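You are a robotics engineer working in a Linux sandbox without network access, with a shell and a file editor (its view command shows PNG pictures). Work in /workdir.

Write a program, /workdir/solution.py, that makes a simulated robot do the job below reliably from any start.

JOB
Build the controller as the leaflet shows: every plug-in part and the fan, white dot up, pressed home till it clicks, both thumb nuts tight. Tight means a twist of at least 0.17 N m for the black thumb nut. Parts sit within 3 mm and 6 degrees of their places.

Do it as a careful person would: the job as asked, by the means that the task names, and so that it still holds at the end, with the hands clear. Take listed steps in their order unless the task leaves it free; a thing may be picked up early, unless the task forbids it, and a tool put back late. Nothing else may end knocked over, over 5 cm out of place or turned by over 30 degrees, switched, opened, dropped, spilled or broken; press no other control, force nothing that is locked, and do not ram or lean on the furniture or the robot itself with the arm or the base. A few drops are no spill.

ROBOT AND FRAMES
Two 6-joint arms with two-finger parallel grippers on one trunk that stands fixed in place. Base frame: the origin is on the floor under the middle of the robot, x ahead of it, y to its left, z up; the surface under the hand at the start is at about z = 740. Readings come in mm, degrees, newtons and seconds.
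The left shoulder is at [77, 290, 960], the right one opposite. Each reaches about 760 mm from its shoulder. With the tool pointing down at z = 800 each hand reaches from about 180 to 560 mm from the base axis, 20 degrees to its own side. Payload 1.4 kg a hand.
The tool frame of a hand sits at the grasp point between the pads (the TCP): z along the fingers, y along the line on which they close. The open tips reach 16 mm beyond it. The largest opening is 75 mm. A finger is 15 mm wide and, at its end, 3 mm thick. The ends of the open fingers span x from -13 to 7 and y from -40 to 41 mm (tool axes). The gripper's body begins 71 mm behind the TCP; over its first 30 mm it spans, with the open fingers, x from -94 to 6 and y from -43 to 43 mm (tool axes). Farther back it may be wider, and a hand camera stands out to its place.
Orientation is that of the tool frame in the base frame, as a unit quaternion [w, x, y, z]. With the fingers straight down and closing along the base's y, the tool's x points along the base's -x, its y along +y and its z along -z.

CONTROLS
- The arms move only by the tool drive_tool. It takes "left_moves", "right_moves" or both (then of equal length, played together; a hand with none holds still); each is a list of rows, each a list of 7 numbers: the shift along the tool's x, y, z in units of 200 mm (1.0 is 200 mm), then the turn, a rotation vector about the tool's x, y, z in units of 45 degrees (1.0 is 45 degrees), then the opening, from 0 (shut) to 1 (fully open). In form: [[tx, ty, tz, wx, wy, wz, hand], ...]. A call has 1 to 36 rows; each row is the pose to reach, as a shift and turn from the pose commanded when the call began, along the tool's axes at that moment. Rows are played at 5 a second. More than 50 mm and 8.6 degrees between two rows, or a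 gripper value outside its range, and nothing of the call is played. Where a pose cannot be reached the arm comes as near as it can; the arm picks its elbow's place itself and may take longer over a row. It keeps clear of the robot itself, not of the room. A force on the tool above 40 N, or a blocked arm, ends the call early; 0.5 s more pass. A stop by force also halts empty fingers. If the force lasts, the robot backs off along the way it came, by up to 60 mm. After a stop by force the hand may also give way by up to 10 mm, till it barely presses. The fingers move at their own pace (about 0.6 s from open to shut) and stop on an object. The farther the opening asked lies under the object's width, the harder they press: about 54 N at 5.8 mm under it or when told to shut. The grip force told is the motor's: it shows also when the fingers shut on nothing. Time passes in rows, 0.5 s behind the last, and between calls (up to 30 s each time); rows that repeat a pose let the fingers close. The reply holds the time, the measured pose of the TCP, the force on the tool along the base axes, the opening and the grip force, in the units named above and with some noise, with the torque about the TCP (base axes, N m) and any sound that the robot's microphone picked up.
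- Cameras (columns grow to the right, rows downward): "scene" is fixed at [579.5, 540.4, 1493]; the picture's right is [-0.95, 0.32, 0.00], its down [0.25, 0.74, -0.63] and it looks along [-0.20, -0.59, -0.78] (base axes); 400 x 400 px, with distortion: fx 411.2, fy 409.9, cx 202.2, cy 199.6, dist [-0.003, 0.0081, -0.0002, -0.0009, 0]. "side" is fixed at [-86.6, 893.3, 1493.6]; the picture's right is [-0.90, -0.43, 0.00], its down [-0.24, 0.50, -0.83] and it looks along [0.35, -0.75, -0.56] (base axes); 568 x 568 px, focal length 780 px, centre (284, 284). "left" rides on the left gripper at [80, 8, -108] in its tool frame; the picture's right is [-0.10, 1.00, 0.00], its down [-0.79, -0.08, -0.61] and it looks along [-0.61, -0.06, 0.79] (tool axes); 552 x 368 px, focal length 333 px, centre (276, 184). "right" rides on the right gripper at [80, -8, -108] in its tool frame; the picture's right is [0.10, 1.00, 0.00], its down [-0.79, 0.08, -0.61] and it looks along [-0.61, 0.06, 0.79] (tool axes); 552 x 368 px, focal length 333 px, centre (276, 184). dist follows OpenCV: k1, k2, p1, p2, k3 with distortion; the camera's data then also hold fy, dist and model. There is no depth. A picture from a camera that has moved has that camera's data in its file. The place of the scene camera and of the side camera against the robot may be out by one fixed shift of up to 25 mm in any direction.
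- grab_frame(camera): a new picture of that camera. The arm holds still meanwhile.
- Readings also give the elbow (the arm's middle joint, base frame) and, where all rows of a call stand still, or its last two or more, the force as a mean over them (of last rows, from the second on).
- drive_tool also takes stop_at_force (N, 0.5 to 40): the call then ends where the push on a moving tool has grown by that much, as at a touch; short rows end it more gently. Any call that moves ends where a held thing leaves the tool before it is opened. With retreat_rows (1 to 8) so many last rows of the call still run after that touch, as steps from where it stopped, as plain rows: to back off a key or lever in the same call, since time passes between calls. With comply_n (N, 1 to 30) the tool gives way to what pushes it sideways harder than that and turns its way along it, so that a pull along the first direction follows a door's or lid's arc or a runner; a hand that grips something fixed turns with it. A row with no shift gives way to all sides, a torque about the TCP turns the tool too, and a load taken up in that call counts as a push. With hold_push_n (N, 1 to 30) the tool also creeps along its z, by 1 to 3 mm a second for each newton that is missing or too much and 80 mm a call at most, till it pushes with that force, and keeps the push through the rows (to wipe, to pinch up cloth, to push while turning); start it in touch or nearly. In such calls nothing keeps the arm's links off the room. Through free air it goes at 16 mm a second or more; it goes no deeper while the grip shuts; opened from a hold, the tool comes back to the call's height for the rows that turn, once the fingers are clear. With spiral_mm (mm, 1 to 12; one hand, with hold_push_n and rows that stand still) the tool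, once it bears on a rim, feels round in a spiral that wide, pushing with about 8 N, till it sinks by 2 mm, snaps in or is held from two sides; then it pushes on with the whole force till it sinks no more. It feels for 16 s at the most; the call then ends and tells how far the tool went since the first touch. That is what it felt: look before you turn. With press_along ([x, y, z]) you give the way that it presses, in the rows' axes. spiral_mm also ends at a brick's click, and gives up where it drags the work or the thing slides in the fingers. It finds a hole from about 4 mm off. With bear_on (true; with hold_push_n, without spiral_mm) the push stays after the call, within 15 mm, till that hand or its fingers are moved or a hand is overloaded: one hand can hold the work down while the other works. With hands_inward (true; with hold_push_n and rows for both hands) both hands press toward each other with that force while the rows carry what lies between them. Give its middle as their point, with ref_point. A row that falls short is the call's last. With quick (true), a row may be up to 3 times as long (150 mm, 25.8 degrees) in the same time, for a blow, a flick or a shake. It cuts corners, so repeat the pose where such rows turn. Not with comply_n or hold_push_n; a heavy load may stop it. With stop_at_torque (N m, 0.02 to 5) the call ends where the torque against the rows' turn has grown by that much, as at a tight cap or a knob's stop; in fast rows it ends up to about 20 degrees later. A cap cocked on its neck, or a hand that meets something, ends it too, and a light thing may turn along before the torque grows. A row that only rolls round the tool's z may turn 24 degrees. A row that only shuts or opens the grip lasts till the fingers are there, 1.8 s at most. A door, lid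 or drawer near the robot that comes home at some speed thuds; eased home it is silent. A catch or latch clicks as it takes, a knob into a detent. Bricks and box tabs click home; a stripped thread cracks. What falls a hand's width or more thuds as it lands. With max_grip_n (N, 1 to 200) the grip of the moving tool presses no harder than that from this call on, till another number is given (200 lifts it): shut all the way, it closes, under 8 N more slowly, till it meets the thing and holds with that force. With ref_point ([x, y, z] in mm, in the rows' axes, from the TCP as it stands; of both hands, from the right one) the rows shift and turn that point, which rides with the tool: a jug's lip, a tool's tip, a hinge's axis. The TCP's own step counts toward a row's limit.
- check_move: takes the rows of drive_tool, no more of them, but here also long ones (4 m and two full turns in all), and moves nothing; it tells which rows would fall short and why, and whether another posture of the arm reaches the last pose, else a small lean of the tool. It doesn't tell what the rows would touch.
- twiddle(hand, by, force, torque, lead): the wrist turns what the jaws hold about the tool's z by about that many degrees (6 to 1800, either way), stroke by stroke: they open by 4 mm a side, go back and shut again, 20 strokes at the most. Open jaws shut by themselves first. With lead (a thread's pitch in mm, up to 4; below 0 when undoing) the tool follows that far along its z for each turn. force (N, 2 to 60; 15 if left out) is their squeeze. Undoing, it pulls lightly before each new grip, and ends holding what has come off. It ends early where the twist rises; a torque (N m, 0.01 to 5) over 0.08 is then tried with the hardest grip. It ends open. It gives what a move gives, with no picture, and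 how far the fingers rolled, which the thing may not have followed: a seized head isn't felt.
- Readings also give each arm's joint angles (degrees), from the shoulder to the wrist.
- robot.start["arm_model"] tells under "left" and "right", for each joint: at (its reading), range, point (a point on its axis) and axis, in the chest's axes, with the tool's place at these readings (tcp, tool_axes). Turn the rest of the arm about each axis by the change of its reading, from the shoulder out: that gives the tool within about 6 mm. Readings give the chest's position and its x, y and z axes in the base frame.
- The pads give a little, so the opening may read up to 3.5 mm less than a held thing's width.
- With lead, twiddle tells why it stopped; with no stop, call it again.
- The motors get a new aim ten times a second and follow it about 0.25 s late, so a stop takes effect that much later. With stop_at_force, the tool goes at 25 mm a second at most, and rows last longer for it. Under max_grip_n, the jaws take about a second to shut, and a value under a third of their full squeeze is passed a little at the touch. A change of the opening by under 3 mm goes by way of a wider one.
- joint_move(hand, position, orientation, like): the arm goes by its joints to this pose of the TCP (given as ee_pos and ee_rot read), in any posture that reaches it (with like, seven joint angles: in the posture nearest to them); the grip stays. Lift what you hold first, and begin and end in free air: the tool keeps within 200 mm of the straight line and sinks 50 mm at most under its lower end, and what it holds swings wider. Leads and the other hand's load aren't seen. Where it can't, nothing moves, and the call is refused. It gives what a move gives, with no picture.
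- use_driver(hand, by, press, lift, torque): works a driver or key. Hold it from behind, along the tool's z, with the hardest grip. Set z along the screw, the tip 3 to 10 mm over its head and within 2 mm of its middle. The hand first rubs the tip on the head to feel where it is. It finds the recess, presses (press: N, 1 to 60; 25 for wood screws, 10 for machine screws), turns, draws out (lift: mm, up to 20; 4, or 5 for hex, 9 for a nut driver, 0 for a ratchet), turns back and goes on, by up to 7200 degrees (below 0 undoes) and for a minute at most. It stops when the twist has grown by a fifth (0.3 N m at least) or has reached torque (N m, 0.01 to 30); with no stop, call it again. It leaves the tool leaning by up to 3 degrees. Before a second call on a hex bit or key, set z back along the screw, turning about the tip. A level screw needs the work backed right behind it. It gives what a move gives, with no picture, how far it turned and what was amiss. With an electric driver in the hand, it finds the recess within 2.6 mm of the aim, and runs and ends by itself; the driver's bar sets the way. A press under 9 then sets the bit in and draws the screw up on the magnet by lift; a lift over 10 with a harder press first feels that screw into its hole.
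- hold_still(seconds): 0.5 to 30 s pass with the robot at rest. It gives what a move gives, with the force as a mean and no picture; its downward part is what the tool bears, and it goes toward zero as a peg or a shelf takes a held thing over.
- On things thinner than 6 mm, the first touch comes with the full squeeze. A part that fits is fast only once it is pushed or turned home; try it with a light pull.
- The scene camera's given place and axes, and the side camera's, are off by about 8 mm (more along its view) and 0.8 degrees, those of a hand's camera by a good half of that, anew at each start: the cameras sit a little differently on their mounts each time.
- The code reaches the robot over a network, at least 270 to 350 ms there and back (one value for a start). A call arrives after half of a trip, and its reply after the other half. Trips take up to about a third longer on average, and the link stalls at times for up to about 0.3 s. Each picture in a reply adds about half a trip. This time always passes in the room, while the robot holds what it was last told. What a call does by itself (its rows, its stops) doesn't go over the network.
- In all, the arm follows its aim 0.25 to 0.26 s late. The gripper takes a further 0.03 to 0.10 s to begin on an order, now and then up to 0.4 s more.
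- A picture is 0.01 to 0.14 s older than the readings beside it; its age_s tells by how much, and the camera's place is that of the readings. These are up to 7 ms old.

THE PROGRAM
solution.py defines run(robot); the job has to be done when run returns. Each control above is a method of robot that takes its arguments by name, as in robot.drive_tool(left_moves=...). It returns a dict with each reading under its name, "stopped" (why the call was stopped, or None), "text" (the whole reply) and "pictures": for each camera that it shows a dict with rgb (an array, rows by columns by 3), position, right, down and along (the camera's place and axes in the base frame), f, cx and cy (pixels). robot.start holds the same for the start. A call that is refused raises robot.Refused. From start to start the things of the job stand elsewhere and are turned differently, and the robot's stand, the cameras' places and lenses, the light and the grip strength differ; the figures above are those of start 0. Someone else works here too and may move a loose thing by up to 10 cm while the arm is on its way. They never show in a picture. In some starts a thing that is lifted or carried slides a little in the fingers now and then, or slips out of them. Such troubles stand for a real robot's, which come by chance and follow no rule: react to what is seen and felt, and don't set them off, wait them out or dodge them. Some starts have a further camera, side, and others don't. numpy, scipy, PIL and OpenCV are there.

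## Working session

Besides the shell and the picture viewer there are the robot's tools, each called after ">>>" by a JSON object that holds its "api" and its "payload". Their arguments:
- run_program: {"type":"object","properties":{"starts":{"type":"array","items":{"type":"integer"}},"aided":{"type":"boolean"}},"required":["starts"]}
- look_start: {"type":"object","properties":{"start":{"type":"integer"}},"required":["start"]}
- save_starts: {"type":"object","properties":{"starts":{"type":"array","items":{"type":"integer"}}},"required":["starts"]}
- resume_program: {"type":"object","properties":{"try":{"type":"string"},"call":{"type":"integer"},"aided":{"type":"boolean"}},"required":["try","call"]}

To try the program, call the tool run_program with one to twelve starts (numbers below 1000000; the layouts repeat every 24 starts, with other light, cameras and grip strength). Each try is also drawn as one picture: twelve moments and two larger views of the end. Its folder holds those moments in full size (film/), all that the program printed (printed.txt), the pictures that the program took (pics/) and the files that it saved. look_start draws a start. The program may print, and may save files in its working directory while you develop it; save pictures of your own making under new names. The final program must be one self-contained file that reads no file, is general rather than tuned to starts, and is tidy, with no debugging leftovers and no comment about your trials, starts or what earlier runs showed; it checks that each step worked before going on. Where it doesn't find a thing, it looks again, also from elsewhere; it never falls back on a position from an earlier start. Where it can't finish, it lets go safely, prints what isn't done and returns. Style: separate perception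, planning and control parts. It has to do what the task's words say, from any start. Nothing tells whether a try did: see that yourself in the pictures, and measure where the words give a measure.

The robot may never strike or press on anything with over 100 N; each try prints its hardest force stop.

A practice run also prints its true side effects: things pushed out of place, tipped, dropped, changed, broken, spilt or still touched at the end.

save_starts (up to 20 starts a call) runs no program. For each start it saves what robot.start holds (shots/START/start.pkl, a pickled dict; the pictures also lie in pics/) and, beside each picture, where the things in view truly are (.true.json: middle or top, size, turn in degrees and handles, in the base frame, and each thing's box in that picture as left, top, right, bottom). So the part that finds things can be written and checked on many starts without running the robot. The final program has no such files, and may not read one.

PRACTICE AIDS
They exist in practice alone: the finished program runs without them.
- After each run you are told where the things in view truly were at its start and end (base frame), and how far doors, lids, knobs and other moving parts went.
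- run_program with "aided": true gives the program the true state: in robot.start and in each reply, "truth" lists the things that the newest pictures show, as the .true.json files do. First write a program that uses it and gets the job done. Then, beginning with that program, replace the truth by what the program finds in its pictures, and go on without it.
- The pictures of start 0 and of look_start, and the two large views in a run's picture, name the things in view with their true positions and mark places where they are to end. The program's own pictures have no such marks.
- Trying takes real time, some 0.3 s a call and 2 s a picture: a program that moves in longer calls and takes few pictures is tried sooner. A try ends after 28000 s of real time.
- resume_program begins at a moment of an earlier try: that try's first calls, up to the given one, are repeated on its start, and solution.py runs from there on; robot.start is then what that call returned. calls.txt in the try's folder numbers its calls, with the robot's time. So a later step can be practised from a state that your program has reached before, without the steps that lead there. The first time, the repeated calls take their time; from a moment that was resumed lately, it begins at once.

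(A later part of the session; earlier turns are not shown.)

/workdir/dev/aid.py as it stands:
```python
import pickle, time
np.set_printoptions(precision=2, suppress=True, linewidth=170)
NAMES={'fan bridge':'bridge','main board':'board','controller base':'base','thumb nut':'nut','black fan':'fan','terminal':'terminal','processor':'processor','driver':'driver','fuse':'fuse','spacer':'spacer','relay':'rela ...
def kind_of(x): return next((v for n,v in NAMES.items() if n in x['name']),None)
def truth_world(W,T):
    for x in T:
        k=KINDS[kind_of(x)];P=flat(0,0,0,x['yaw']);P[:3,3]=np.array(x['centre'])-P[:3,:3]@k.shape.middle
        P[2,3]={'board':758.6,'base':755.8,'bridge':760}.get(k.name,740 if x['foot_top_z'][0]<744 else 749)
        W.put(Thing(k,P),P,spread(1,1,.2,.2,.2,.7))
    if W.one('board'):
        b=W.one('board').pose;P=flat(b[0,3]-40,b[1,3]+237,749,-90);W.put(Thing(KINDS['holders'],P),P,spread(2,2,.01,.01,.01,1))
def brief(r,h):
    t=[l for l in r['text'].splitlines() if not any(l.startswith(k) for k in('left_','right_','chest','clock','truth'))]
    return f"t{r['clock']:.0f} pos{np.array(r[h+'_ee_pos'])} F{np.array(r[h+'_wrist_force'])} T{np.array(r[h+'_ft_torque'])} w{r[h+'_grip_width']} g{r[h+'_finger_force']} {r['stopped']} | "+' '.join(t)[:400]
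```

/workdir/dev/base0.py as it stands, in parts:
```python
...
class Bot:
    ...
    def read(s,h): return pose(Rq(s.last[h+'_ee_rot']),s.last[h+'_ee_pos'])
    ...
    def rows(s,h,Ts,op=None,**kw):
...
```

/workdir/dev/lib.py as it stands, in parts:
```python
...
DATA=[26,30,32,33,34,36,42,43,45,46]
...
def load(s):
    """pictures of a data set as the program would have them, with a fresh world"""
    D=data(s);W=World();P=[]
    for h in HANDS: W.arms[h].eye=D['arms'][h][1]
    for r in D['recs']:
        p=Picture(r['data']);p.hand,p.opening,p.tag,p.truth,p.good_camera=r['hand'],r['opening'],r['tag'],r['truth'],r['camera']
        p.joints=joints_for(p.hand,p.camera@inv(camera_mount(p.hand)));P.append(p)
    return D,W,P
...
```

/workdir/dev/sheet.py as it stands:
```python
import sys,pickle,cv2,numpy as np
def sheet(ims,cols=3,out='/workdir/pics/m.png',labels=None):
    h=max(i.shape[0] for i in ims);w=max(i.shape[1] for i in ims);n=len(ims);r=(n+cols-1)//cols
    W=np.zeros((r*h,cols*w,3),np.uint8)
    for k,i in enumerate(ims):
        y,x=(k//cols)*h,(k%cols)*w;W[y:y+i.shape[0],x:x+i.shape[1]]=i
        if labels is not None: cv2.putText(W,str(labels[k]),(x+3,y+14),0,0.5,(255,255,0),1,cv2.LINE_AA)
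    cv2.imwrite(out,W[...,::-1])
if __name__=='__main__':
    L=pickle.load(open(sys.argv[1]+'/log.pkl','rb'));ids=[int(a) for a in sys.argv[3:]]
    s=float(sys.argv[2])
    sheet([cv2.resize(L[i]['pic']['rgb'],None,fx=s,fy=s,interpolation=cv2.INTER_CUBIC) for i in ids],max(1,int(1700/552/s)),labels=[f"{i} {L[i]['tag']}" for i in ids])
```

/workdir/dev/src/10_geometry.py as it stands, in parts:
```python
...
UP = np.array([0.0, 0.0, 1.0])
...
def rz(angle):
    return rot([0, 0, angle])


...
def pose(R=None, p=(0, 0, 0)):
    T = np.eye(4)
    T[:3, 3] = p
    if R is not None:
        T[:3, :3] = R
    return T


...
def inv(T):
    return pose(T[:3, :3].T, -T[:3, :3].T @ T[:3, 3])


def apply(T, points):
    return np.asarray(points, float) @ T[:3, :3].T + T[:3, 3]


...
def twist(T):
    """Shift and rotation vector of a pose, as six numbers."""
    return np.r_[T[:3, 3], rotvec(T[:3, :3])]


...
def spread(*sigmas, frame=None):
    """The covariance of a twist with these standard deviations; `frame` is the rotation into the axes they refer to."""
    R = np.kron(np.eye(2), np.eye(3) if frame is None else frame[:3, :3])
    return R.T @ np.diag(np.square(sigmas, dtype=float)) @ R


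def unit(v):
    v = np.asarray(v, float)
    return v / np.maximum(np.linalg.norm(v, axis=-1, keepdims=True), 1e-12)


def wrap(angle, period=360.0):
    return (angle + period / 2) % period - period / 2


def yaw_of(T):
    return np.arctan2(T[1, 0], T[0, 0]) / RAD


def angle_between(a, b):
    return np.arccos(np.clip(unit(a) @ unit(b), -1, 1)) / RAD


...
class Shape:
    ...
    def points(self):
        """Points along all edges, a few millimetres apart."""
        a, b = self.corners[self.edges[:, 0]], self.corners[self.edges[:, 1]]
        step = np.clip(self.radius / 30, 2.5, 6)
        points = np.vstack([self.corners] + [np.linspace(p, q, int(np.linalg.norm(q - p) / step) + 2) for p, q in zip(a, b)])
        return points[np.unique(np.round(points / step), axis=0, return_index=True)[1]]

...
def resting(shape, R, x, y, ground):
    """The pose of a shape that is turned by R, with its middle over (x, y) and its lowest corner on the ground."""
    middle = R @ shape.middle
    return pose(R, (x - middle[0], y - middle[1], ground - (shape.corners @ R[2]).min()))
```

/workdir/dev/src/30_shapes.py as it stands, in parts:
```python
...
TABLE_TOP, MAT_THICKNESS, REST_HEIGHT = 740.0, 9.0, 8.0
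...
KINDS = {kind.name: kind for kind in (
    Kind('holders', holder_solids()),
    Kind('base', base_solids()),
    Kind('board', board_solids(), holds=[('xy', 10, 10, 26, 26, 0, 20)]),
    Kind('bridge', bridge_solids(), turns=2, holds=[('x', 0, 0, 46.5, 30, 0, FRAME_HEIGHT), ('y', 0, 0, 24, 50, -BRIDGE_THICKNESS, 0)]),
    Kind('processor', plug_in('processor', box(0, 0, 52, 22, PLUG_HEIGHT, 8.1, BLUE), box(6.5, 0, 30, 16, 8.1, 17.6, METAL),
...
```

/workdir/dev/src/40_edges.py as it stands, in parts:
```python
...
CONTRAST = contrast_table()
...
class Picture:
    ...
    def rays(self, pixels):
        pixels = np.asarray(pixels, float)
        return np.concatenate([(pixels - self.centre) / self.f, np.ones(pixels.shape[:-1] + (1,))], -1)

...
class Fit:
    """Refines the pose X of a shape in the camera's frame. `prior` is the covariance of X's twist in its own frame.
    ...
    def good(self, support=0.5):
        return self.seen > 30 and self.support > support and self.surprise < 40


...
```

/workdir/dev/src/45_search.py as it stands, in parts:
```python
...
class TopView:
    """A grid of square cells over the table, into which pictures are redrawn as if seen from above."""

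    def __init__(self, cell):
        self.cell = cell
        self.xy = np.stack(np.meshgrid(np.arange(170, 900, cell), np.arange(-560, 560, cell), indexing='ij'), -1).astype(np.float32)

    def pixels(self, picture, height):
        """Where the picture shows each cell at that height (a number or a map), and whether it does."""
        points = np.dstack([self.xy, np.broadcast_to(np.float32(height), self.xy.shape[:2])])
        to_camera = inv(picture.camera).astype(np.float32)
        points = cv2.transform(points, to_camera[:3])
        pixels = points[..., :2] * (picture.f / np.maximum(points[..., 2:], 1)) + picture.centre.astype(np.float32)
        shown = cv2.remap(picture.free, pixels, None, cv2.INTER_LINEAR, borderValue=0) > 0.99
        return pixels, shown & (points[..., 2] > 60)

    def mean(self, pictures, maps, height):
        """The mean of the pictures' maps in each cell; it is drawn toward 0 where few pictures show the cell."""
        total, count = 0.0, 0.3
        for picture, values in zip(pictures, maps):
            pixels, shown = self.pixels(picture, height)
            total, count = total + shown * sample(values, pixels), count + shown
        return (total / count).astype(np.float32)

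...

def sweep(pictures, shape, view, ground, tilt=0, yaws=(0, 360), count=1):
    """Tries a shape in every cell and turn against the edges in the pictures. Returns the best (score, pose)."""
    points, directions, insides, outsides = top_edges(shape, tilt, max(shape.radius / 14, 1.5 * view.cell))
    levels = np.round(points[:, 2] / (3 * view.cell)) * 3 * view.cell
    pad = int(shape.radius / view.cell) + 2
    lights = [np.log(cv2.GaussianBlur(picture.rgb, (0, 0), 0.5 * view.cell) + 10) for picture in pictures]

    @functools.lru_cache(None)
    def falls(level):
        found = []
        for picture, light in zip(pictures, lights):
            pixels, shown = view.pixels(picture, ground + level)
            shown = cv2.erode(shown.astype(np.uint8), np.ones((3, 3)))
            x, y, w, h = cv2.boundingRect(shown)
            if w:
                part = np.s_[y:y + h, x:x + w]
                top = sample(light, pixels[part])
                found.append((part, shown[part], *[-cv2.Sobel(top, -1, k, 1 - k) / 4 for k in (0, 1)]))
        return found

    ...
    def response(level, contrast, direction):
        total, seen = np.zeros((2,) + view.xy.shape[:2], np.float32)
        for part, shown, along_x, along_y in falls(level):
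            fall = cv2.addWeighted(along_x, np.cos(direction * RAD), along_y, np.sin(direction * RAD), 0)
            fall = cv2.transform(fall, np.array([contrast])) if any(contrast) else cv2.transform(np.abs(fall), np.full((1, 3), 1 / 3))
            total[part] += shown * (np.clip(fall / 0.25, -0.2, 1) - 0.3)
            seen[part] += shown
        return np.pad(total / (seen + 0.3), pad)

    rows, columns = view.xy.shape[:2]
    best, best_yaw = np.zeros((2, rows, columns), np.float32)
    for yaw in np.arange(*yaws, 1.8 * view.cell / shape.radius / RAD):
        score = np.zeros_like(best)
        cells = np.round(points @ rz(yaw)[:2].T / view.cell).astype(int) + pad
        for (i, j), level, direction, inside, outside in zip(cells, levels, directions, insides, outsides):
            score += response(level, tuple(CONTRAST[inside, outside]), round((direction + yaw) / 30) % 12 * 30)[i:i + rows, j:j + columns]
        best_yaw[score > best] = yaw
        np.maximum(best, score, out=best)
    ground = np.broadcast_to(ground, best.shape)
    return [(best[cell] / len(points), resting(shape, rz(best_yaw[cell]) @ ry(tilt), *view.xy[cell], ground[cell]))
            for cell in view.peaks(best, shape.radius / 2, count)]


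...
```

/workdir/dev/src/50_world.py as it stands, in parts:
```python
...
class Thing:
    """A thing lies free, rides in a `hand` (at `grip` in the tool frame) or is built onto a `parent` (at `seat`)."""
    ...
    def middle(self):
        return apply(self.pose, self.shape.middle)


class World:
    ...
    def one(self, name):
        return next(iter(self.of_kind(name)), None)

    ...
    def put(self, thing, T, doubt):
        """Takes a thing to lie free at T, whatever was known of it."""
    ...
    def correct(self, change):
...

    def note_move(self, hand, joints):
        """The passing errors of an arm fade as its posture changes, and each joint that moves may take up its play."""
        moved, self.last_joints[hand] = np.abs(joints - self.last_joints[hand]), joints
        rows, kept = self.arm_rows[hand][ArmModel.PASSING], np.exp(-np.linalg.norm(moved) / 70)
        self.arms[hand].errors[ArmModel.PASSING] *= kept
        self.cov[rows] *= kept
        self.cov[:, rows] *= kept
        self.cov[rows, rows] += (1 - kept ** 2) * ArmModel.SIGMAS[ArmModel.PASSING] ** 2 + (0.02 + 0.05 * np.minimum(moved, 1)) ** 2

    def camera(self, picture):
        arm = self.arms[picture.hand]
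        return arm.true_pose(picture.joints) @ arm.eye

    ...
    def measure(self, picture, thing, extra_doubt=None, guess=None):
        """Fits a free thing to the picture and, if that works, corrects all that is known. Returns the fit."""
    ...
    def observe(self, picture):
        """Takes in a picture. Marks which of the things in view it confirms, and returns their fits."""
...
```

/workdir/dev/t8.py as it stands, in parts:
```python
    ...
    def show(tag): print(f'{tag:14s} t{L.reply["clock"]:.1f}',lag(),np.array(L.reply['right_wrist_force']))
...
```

```bash
cd /workdir/dev; python3 - <<'E'
p='/workdir/dev/src/45_search.py';s=open(p).read()
s=s.replace('''    """A grid of square cells over the table, into which pictures are redrawn as if seen from above."""

    def __init__(self, cell):
        self.cell = cell
        self.xy = np.stack(np.meshgrid(np.arange(170, 900, cell), np.arange(-560, 560, cell), indexing='ij'), -1).astype(np.float32)
''','''    """A grid of square cells over the part of the table that some pictures show. They are redrawn into it as seen from above."""

    def __init__(self, pictures, cell):
        self.pictures, self.cell = pictures, cell
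        self.xy = np.stack(np.meshgrid(np.arange(170, 880, cell), np.arange(-560, 560, cell), indexing='ij'), -1).astype(np.float32)
        x, y, w, h = cv2.boundingRect(np.any([self.pixels(picture, TABLE_TOP)[1] for picture in pictures], 0).astype(np.uint8))
        self.xy = self.xy[y:y + max(h, 3), x:x + max(w, 3)].copy()
''')
s=s.replace("def mean(self, pictures, maps, height):","def mean(self, maps, height):").replace("for picture, values in zip(pictures, maps):","for picture, values in zip(self.pictures, maps):")
s=s.replace("def sweep(pictures, shape, view, ground,","def sweep(view, shape, ground,")
s=s.replace("+ 10) for picture in pictures]\n\n    @functools","+ 10) for picture in view.pictures]\n\n    @functools").replace("in zip(pictures, lights)","in zip(view.pictures, lights)")
s=s.replace('''        for (i, j), level, direction, inside, outside in zip(cells, levels, directions, insides, outsides):
            score += response(level, tuple(CONTRAST[inside, outside]), round((direction + yaw) / 30) % 12 * 30)[i:i + rows, j:j + columns]
''','''        for (i, j), level, contrast, direction in zip(cells.tolist(), levels, contrasts, (np.round((directions + yaw) / 30) % 12 * 30).tolist()):
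            score += response(level, contrast, direction)[i:i + rows, j:j + columns]
''')
s=s.replace("    levels = np.round(points[:, 2] / (3 * view.cell)) * 3 * view.cell\n","    levels = (np.round(points[:, 2] / (3 * view.cell)) * 3 * view.cell).tolist()\n    contrasts = list(map(tuple, CONTRAST[insides, outsides].tolist()))\n")
s=s.replace("return np.pad(total / (seen + 0.3), pad)","return cv2.copyMakeBorder(total / (seen + 0.3), pad, pad, pad, pad, cv2.BORDER_CONSTANT)")
open(p,'w').write(s)
E
cat > src/55_finder.py <<'E'
class Finder:
    """Finds things in pictures and enters them into the world."""

    STANDING = {'holders': MAT_THICKNESS, 'board': MAT_THICKNESS + REST_HEIGHT, 'base': MAT_THICKNESS, 'bridge': MAT_THICKNESS + REST_HEIGHT}

    def __init__(self, world):
        self.world = world

    def sightings(self, pictures, kind, bottom, doubt):
        """Where single pictures show a large thing, the clearest first: (length of outline on edges, picture, pose seen from the camera)."""
        swept = [(score, picture, T) for picture in pictures
                 for score, T in sweep(TopView([picture], 5), kind.shape, bottom, yaws=(0, 360 / len(kind.symmetries)))]
        found = []
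        for _, picture, T in sorted(swept, key=lambda entry: -entry[0])[:7]:
            guesses = [inv(picture.camera) @ T @ pose(rz(turn)) for turn in range(0, 360 // len(kind.symmetries), 180)]
            fit = max((Fit(picture, kind.shape, X, doubt) for X in guesses), key=lambda fit: fit.support)
            if fit.good(0.55):
                found.append(((fit.support - 0.45) * fit.seen * fit.pose[2, 3] / picture.f, picture, fit.pose))
        return sorted(found, key=lambda entry: -entry[0])

    def set_up(self, pictures):
        """Finds the large things, and with them the errors of the arms."""
        world, fresh = self.world, self.world.cov.copy()
        sightings = {name: self.sightings(pictures, KINDS[name], TABLE_TOP + height, spread(6, 6, 20, 4, 4, 4))
                     for name, height in self.STANDING.items()}
        for name, height in self.STANDING.items():
            thing, kind = world.one(name), KINDS[name]
            for _, picture, X in sightings[name]:
                world.note_move(picture.hand, picture.joints)
                T = world.camera(picture) @ X
                if thing is None:
                    thing = Thing(kind, T)
                    world.put(thing, resting(kind.shape, rz(yaw_of(T)), *thing.middle[:2], TABLE_TOP + height),
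                              spread(40, 40, 0.2 if name == 'holders' else 6, 0.3, 0.3, 8))
                turn = min(kind.symmetries, key=lambda turn: abs(wrap(yaw_of(T @ turn) - yaw_of(thing.pose))))
                world.measure(picture, thing, guess=X @ turn)
        world.cov[:len(fresh), :len(fresh)] += 0.02 * fresh
        for thing in world.things:
            bottom = apply(thing.pose, thing.shape.corners)[:, 2].min()
            bottom = min(TABLE_TOP + np.array([0, MAT_THICKNESS, MAT_THICKNESS + REST_HEIGHT]), key=lambda height: abs(height - bottom))
            world.put(thing, resting(thing.shape, rz(yaw_of(thing.pose)), *thing.middle[:2], bottom), spread(3, 3, 0.2, 0.1, 0.1, 1))
        for picture in pictures:
            world.observe(picture)


E
cat > d2.py <<'E'
from lib import *
for s in [int(a) for a in sys.argv[1:]] or DATA:
    D,W,P=load(s);tw=dict(D['world']);t=time.time();F=Finder(W)
    for p in P[:12]: W.observe(p)
    if len(sys.argv)>1:
      for n,h in F.STANDING.items():
        k=KINDS[n];o=[]
        for sc,p,X in F.sightings(P[:12],k,740+h,spread(6,6,20,4,4,4)):
            e=twist(inv(inv(p.good_camera)@tw[n])@X);o.append(f'{P.index(p)}:{sc:.0f}:{np.linalg.norm(e[:3]):.0f}/{wrap(e[5],360/len(k.symmetries)):.0f}')
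        print(n,*o)
    t=time.time();F.set_up(P[:12])
    print(s,round(time.time()-t,1),[(t.kind.name,twist(inv(tw[t.kind.name])@t.pose)[[0,1,2,5]].round(1).tolist()) for t in W.things])
    G=W.one('base').pose@inv(tw['base'])
    print('   cams',np.array([np.linalg.norm(apply(p.camera,[0,0,330])-apply(G@p.good_camera,[0,0,330])) for p in P[:12]]).round(1))
    pickle.dump((W,[(p.camera,p.free) for p in P[:12]]),open(f'/tmp/setup{s}.pkl','wb'))
E
cd ..; python3 dev/d2.py 32 33; python3 dev/d2.py
```

```text
holders 4:549:1/0 1:503:3/0 11:461:0/0 3:425:2/0 2:366:2/0 6:325:4/-0
board 10:594:1/-0 7:545:1/0 9:508:0/0 8:507:0/0 5:291:7/0 4:181:10/-1
base 6:270:1/-0 5:209:19/-1 0:133:47/1
bridge 11:270:5/-0 7:176:1/-0 6:162:5/-1 10:159:3/-0 9:118:3/-0 1:20:528/89
32 14.7 [('holders', [10.8, 7.1, 0.1, -1.0]), ('board', [11.4, 3.0, -0.0, -1.0]), ('base', [8.9, 3.4, -0.0, -1.1]), ('bridge', [8.0, -0.6, -0.4, 179.0])]
   cams [2.8 2.2 1.8 1.6 0.8 0.3 1.3 0.6 0.4 0.4 0.2 0.5]
holders 4:639:1/0 1:572:1/0 3:432:1/0 2:320:1/-0 11:314:2/-0
board 10:745:1/0 7:460:3/0 4:421:1/-0 0:376:16/1 6:330:8/0 8:211:5/0
base 5:366:1/-0 11:338:1/0 0:245:1/0 6:232:8/0
bridge 11:277:5/-0 7:268:5/-0 6:190:7/0 9:51:402/82
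33 17.6 [('holders', [14.8, 10.0, 0.0, -2.0]), ('board', [16.2, 1.9, -0.3, -2.1]), ('base', [-9.9, -1.3, 0.0, -2.0]), ('bridge', [10.5, -6.0, -0.4, 177.9])]
   cams [1.4 2.1 0.9 0.8 0.4 0.8 7.8 4.2 5.5 3.8 1.7 1.2]
26 14.5 [('holders', [7.1, 10.1, 0.0, -0.7]), ('board', [7.5, 7.3, -0.2, -0.7]), ('base', [5.7, 7.4, -0.1, -0.7]), ('bridge', [5.8, 4.5, -0.5, 179.2])]
   cams [0.5 1.8 2.8 2.1 1.2 0.7 0.3 0.2 0.5 0.9 0.6 0.3]
30 13.8 [('holders', [-4.7, -3.4, 0.0, 0.6]), ('board', [-4.9, -0.8, -0.1, 0.6]), ('base', [-3.5, -1.6, -0.1, 0.5]), ('bridge', [-3.3, 0.9, -0.3, -179.4])]
   cams [2.1 0.9 0.5 0.5 0.2 1.6 1.3 0.3 0.2 0.5 0.3 0.2]
32 15.9 [('holders', [10.8, 7.1, 0.1, -1.0]), ('board', [11.4, 3.0, -0.0, -1.0]), ('base', [8.9, 3.4, -0.0, -1.1]), ('bridge', [8.0, -0.6, -0.4, 179.0])]
   cams [2.8 2.2 1.8 1.6 0.8 0.3 1.3 0.6 0.4 0.4 0.2 0.5]
33 12.2 [('holders', [14.8, 10.0, 0.0, -2.0]), ('board', [16.2, 1.9, -0.3, -2.1]), ('base', [-9.9, -1.3, 0.0, -2.0]), ('bridge', [10.5, -6.0, -0.4, 177.9])]
   cams [1.4 2.1 0.9 0.8 0.4 0.8 7.8 4.2 5.5 3.8 1.7 1.2]
34 12.5 [('holders', [19.9, -0.7, 0.0, -2.0]), ('board', [20.8, -8.9, -0.2, -2.0]), ('base', [16.1, -8.0, -0.1, -2.0]), ('bridge', [15.1, -16.5, -0.4, 177.8])]
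   cams [1.  0.9 6.2 5.5 1.7 0.8 1.2 1.  0.6 0.7 0.8 0.6]
36 11.1 [('holders', [11.3, 6.8, 0.1, -0.7]), ('board', [12.0, 3.8, -0.1, -0.8]), ('base', [10.0, 4.1, 0.0, -0.7]), ('bridge', [9.6, 0.9, -0.3, 179.3])]
   cams [0.6 0.3 2.  1.6 0.4 0.8 0.7 0.4 0.9 0.6 0.7 0.3]
42 10.7 [('holders', [6.5, 3.9, 0.0, -0.7]), ('board', [7.2, 0.9, -0.2, -0.7]), ('base', [5.4, 1.0, -0.1, -0.7]), ('bridge', [5.0, -2.1, -0.3, 179.3])]
   cams [1.  1.2 2.8 3.7 1.3 0.6 0.7 0.7 1.3 1.1 0.8 0.2]
43 10.7 [('holders', [5.9, -4.5, 0.1, -0.7]), ('board', [6.3, -7.3, -0.1, -0.8]), ('base', [4.6, -7.1, -0.2, -0.7]), ('bridge', [3.6, -9.9, -0.4, 179.2])]
   cams [1.  0.6 0.7 0.6 0.4 1.3 1.9 1.4 1.  0.8 0.2 0.4]
45 10.8 [('holders', [0.8, -10.8, 0.0, 0.0]), ('board', [0.9, -10.2, -0.3, 0.0]), ('base', [1.0, -10.8, -0.1, 0.0]), ('bridge', [1.6, -10.6, -0.4, 180.0])]
   cams [1.7 1.  0.7 0.9 0.6 1.9 1.1 0.8 0.7 0.9 0.9 0.4]
46 17.3 [('holders', [-11.7, 7.3, 0.0, 1.5]), ('board', [-12.5, 13.7, -0.1, 1.5]), ('base', [-9.4, 12.5, -0.0, 1.5]), ('bridge', [-8.0, 18.6, -0.5, -178.6])]
   cams [1.3 1.3 3.4 3.1 1.6 0.3 0.4 0.9 0.7 0.8 0.9 0.3]
```

```bash
cd /workdir/dev; python3 - <<'E'
p='/workdir/dev/src/55_finder.py';s=open(p).read()
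a=s.index("        world.cov[:len(fresh)");b=s.index("        for picture in pictures:\n            world.observe")
s=s[:a]+'''        for thing in world.things:
            bottom = thing.pose[2, 3] + thing.shape.low[2] - TABLE_TOP
            world.pin(thing, 2, min(np.array([0, MAT_THICKNESS, MAT_THICKNESS + REST_HEIGHT]) - bottom, key=abs), 0.25)
'''+s[b:]
s=s.replace("world, fresh = self.world, self.world.cov.copy()","world = self.world")
s=s.replace("spread(40, 40, 0.2 if name == 'holders' else 6, 0.3, 0.3, 8))","spread(40, 40, 0.2 if name == 'holders' else 6, 0.15, 0.15, 8))")
open(p,'w').write(s)
p='/workdir/dev/src/50_world.py';s=open(p).read()
s=s.replace('''    def note_move(self''','''    def pin(self, thing, axis, change, sigma):
        """Takes in that one number of a thing's twist has to change by so much."""
        column = self.cov[:, thing.rows[axis]].copy()
        gain = column / (column[thing.rows[axis]] + sigma ** 2)
        self.correct(gain * change)
        self.cov -= np.outer(gain, column)

    def note_move(self''')
open(p,'w').write(s)
E
cd ..; python3 dev/d2.py
cat > dev/d3.py <<'E'
from lib import *
ims=[]
for s in (32,42,26,36):
    D,W,P=load(s)
    for i in (2,3,4,8,9,10): 
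        if s in(32,42): ims.append(P[i].rgb.astype(np.uint8))
# triangulate by hand later
sheet(ims,3)
E
rm -f pics/m.png; python3 dev/d3.py
```

```text
26 10.9 [('holders', [6.6, 10.0, 0.0, -0.7]), ('board', [6.8, 7.4, -0.1, -0.7]), ('base', [5.1, 7.5, -0.1, -0.7]), ('bridge', [5.5, 4.9, -0.5, 179.3])]
   cams [1.4 2.3 2.6 2.1 1.  1.2 0.2 0.2 0.6 0.8 0.4 0.3]
30 8.3 [('holders', [-5.0, -3.9, 0.0, 0.5]), ('board', [-5.2, -1.5, -0.1, 0.6]), ('base', [-3.8, -2.2, -0.1, 0.5]), ('bridge', [-3.6, 0.5, -0.3, -179.5])]
   cams [2.2 1.  0.9 0.7 0.5 1.2 0.4 1.1 1.4 1.3 0.4 0.2]
32 8.9 [('holders', [11.8, 7.4, 0.0, -1.1]), ('board', [12.5, 2.8, -0.0, -1.2]), ('base', [9.7, 3.4, -0.0, -1.2]), ('bridge', [8.8, -1.0, -0.5, 178.8])]
   cams [3.3 2.3 1.3 1.1 1.1 0.7 1.3 1.  1.1 0.8 0.3 0.6]
33 11.3 [('holders', [14.8, 10.2, 0.0, -2.0]), ('board', [16.2, 2.0, -0.3, -2.1]), ('base', [-9.9, -1.5, 0.1, -2.0]), ('bridge', [10.4, -5.8, -0.4, 177.8])]
   cams [1.6 2.  0.7 0.9 0.9 1.1 7.2 3.7 4.8 3.2 1.4 1.1]
34 9.4 [('holders', [19.2, -0.8, 0.0, -1.9]), ('board', [20.1, -8.7, -0.2, -2.0]), ('base', [15.6, -7.8, -0.1, -1.9]), ('bridge', [14.9, -15.9, -0.5, 177.9])]
   cams [1.2 1.2 5.7 5.  1.5 0.5 1.2 0.7 0.7 0.8 0.7 0.6]
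36 11.4 [('holders', [11.5, 6.8, 0.0, -0.8]), ('board', [12.2, 3.7, -0.0, -0.8]), ('base', [10.0, 4.1, 0.0, -0.8]), ('bridge', [9.8, 0.9, -0.3, 179.2])]
   cams [0.2 0.3 1.  0.8 0.4 0.6 0.4 0.5 1.  0.5 0.4 0.4]
42 9.3 [('holders', [6.9, 4.0, 0.0, -0.8]), ('board', [7.6, 0.9, -0.2, -0.7]), ('base', [5.8, 1.1, -0.1, -0.7]), ('bridge', [5.4, -2.1, -0.3, 179.3])]
   cams [1.3 1.6 3.3 4.1 1.3 1.1 0.7 0.7 1.7 1.  0.6 0.2]
43 12.8 [('holders', [6.1, -4.6, 0.0, -0.7]), ('board', [6.6, -7.7, -0.1, -0.8]), ('base', [4.9, -7.3, -0.2, -0.7]), ('bridge', [3.8, -10.2, -0.4, 179.2])]
   cams [0.8 1.8 1.7 1.7 0.8 1.  0.9 1.1 0.6 0.9 0.3 0.3]
45 9.9 [('holders', [0.7, -10.7, 0.0, 0.0]), ('board', [0.8, -10.0, -0.3, 0.1]), ('base', [1.0, -10.6, -0.0, 0.1]), ('bridge', [1.9, -10.1, -0.5, 180.0])]
   cams [1.4 1.5 1.1 1.5 1.  1.3 1.1 0.7 0.6 1.  1.  0.4]
46 8.6 [('holders', [-12.9, 6.9, 0.0, 1.6]), ('board', [-13.9, 13.7, -0.1, 1.6]), ('base', [-10.5, 12.5, -0.0, 1.6]), ('bridge', [-8.9, 19.3, -0.5, -178.5])]
   cams [1.8 1.8 2.8 2.7 1.5 0.9 0.4 1.  0.9 0.9 0.8 0.3]
```

View /workdir/pics/m.png

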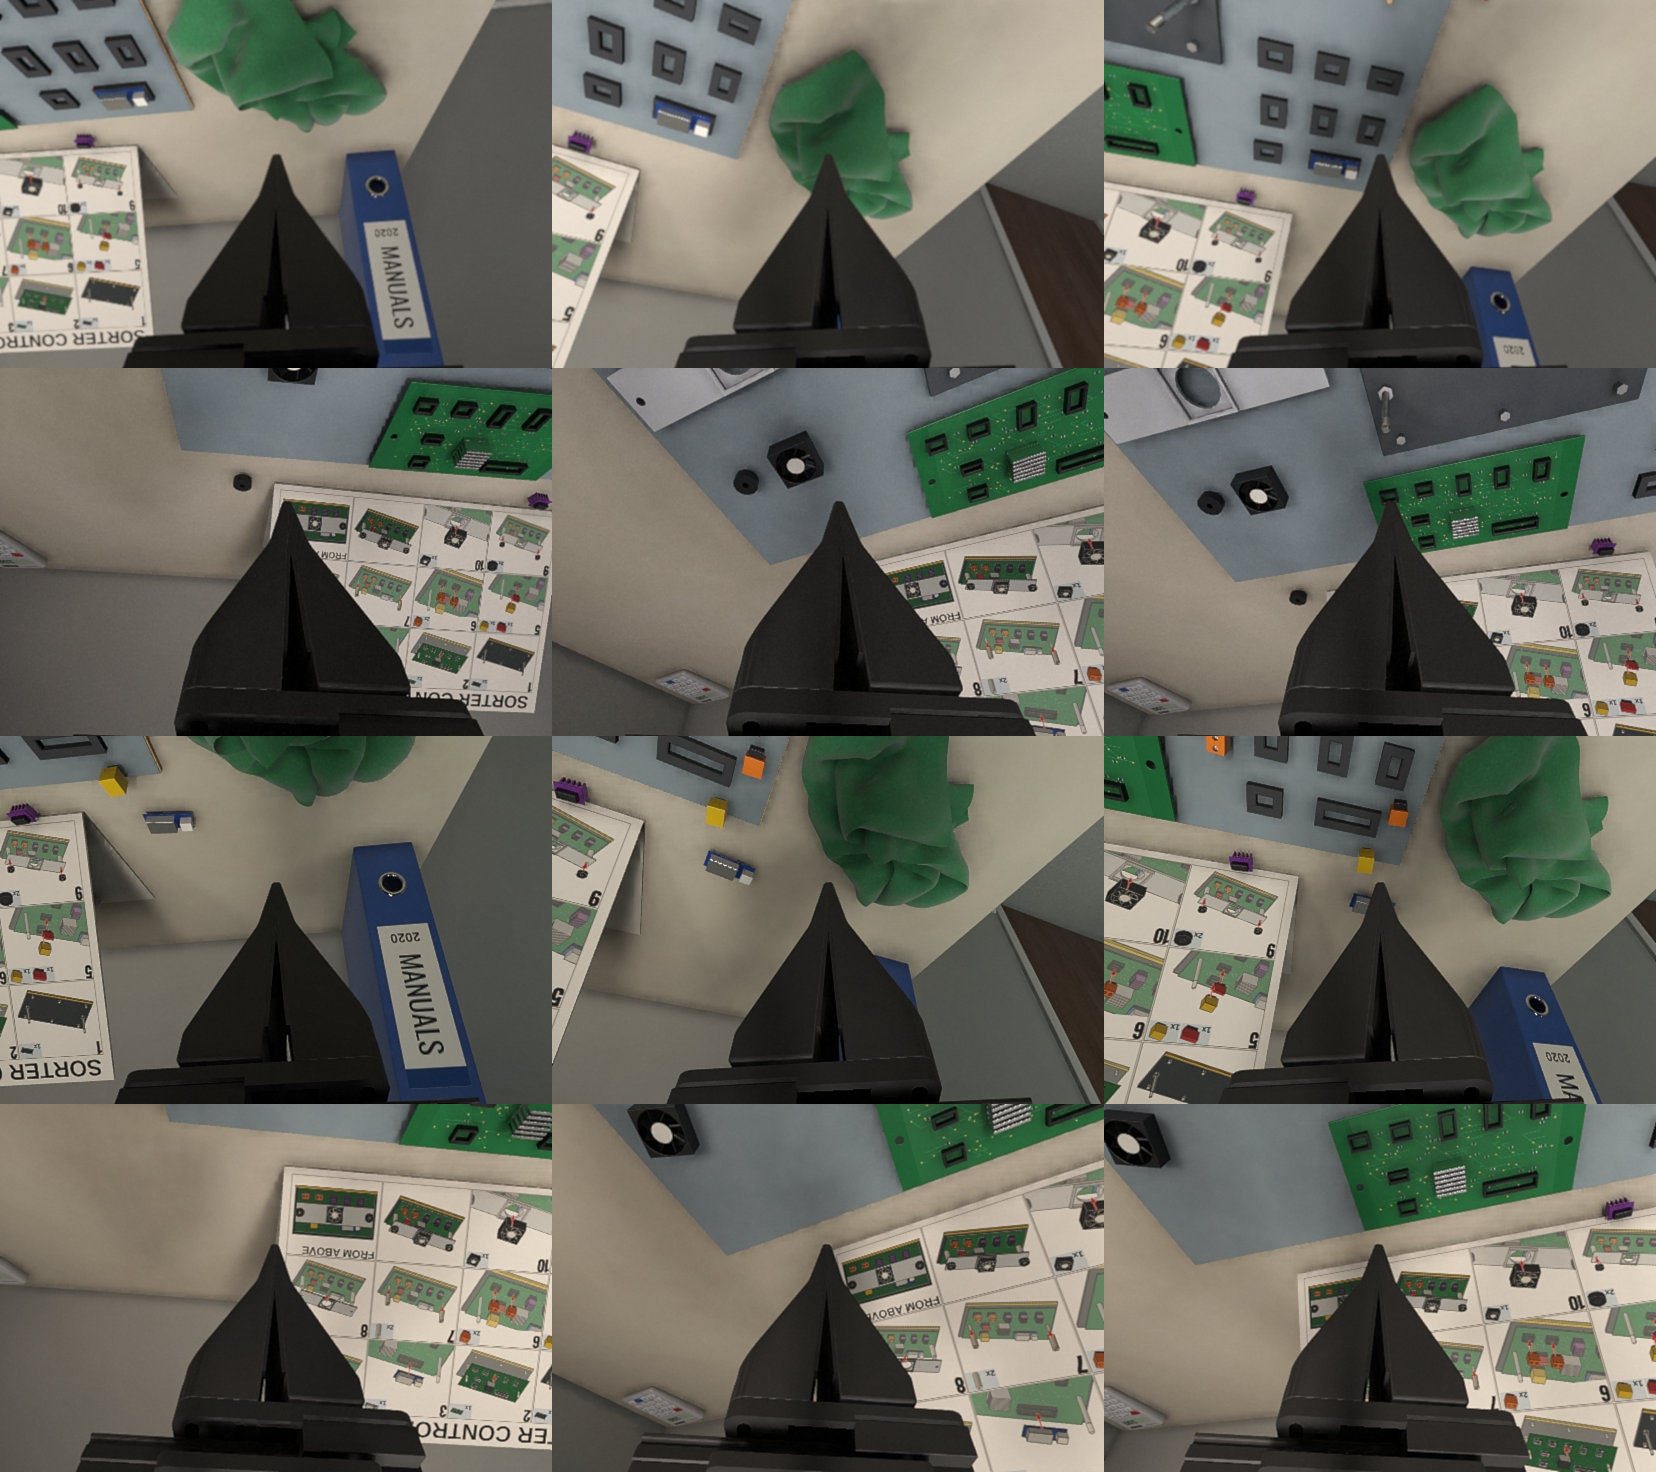

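```bash
cd /workdir; cat > dev/d3.py <<'E'
from lib import *
def tri(P,obs):
    A=0;b=0
    for i,u in obs:
        C=P[i].good_camera;d=unit(C[:3,:3]@P[i].rays(u));M=np.eye(3)-np.outer(d,d);A=A+M;b=b+M@C[:3,3]
    return np.linalg.solve(A,b)
def onz(P,i,u,z=740):
    C=P[i].good_camera;d=C[:3,:3]@P[i].rays(u);return C[:3,3]+d*(z-C[2,3])/d[2]
D,W,P=load(32)
a=onz(P,2,(137,146));a2=onz(P,3,(87,169));a3=onz(P,4,(188,213));b=onz(P,8,(275,116));t=tri(P,[(2,(154,344)),(8,(536,344))]);print(a,a2,a3,b,t,np.linalg.norm(a-b),np.linalg.norm(t-a),angle_between(t-a,UP))
print('foot',onz(P,2,(178,198)),'binder',onz(P,2,(347,154)),onz(P,2,(394,151)),onz(P,4,(363,269)),onz(P,4,(408,270)))
D,W,P=load(42)
a=onz(P,2,(82,76));a2=onz(P,3,(93,84));a3=onz(P,4,(195,140));b=onz(P,8,(284,63));print(a,a2,a3,b,onz(P,10,(194,171)),np.linalg.norm(a-b))
print('foot',onz(P,2,(154,161)),'binder',onz(P,2,(354,111)),onz(P,2,(412,106)))
E
python3 dev/d3.py
```

```text
[742.91 105.14 740.  ] [738.26 106.71 740.  ] [738.58 107.41 740.  ] [ 726.31 -310.31  740.  ] [ 881.5   102.75 1004.18] 415.7858211238646 298.3379720789806 27.686461486358642
foot [937.42  97.6  740.  ] binder [817.23 420.22 740.  ] [820.02 495.82 740.  ] [823.8  414.87 740.  ] [808.88 494.37 740.  ]
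[610.32 107.19 740.  ] [608.45 109.42 740.  ] [609.71 110.21 740.  ] [ 622.88 -308.32  740.  ] [ 616.3  -313.97  740.  ] 415.6960330582512
foot [799.12 109.87 740.  ] binder [714.95 417.58 740.  ] [715.18 493.89 740.  ]
```

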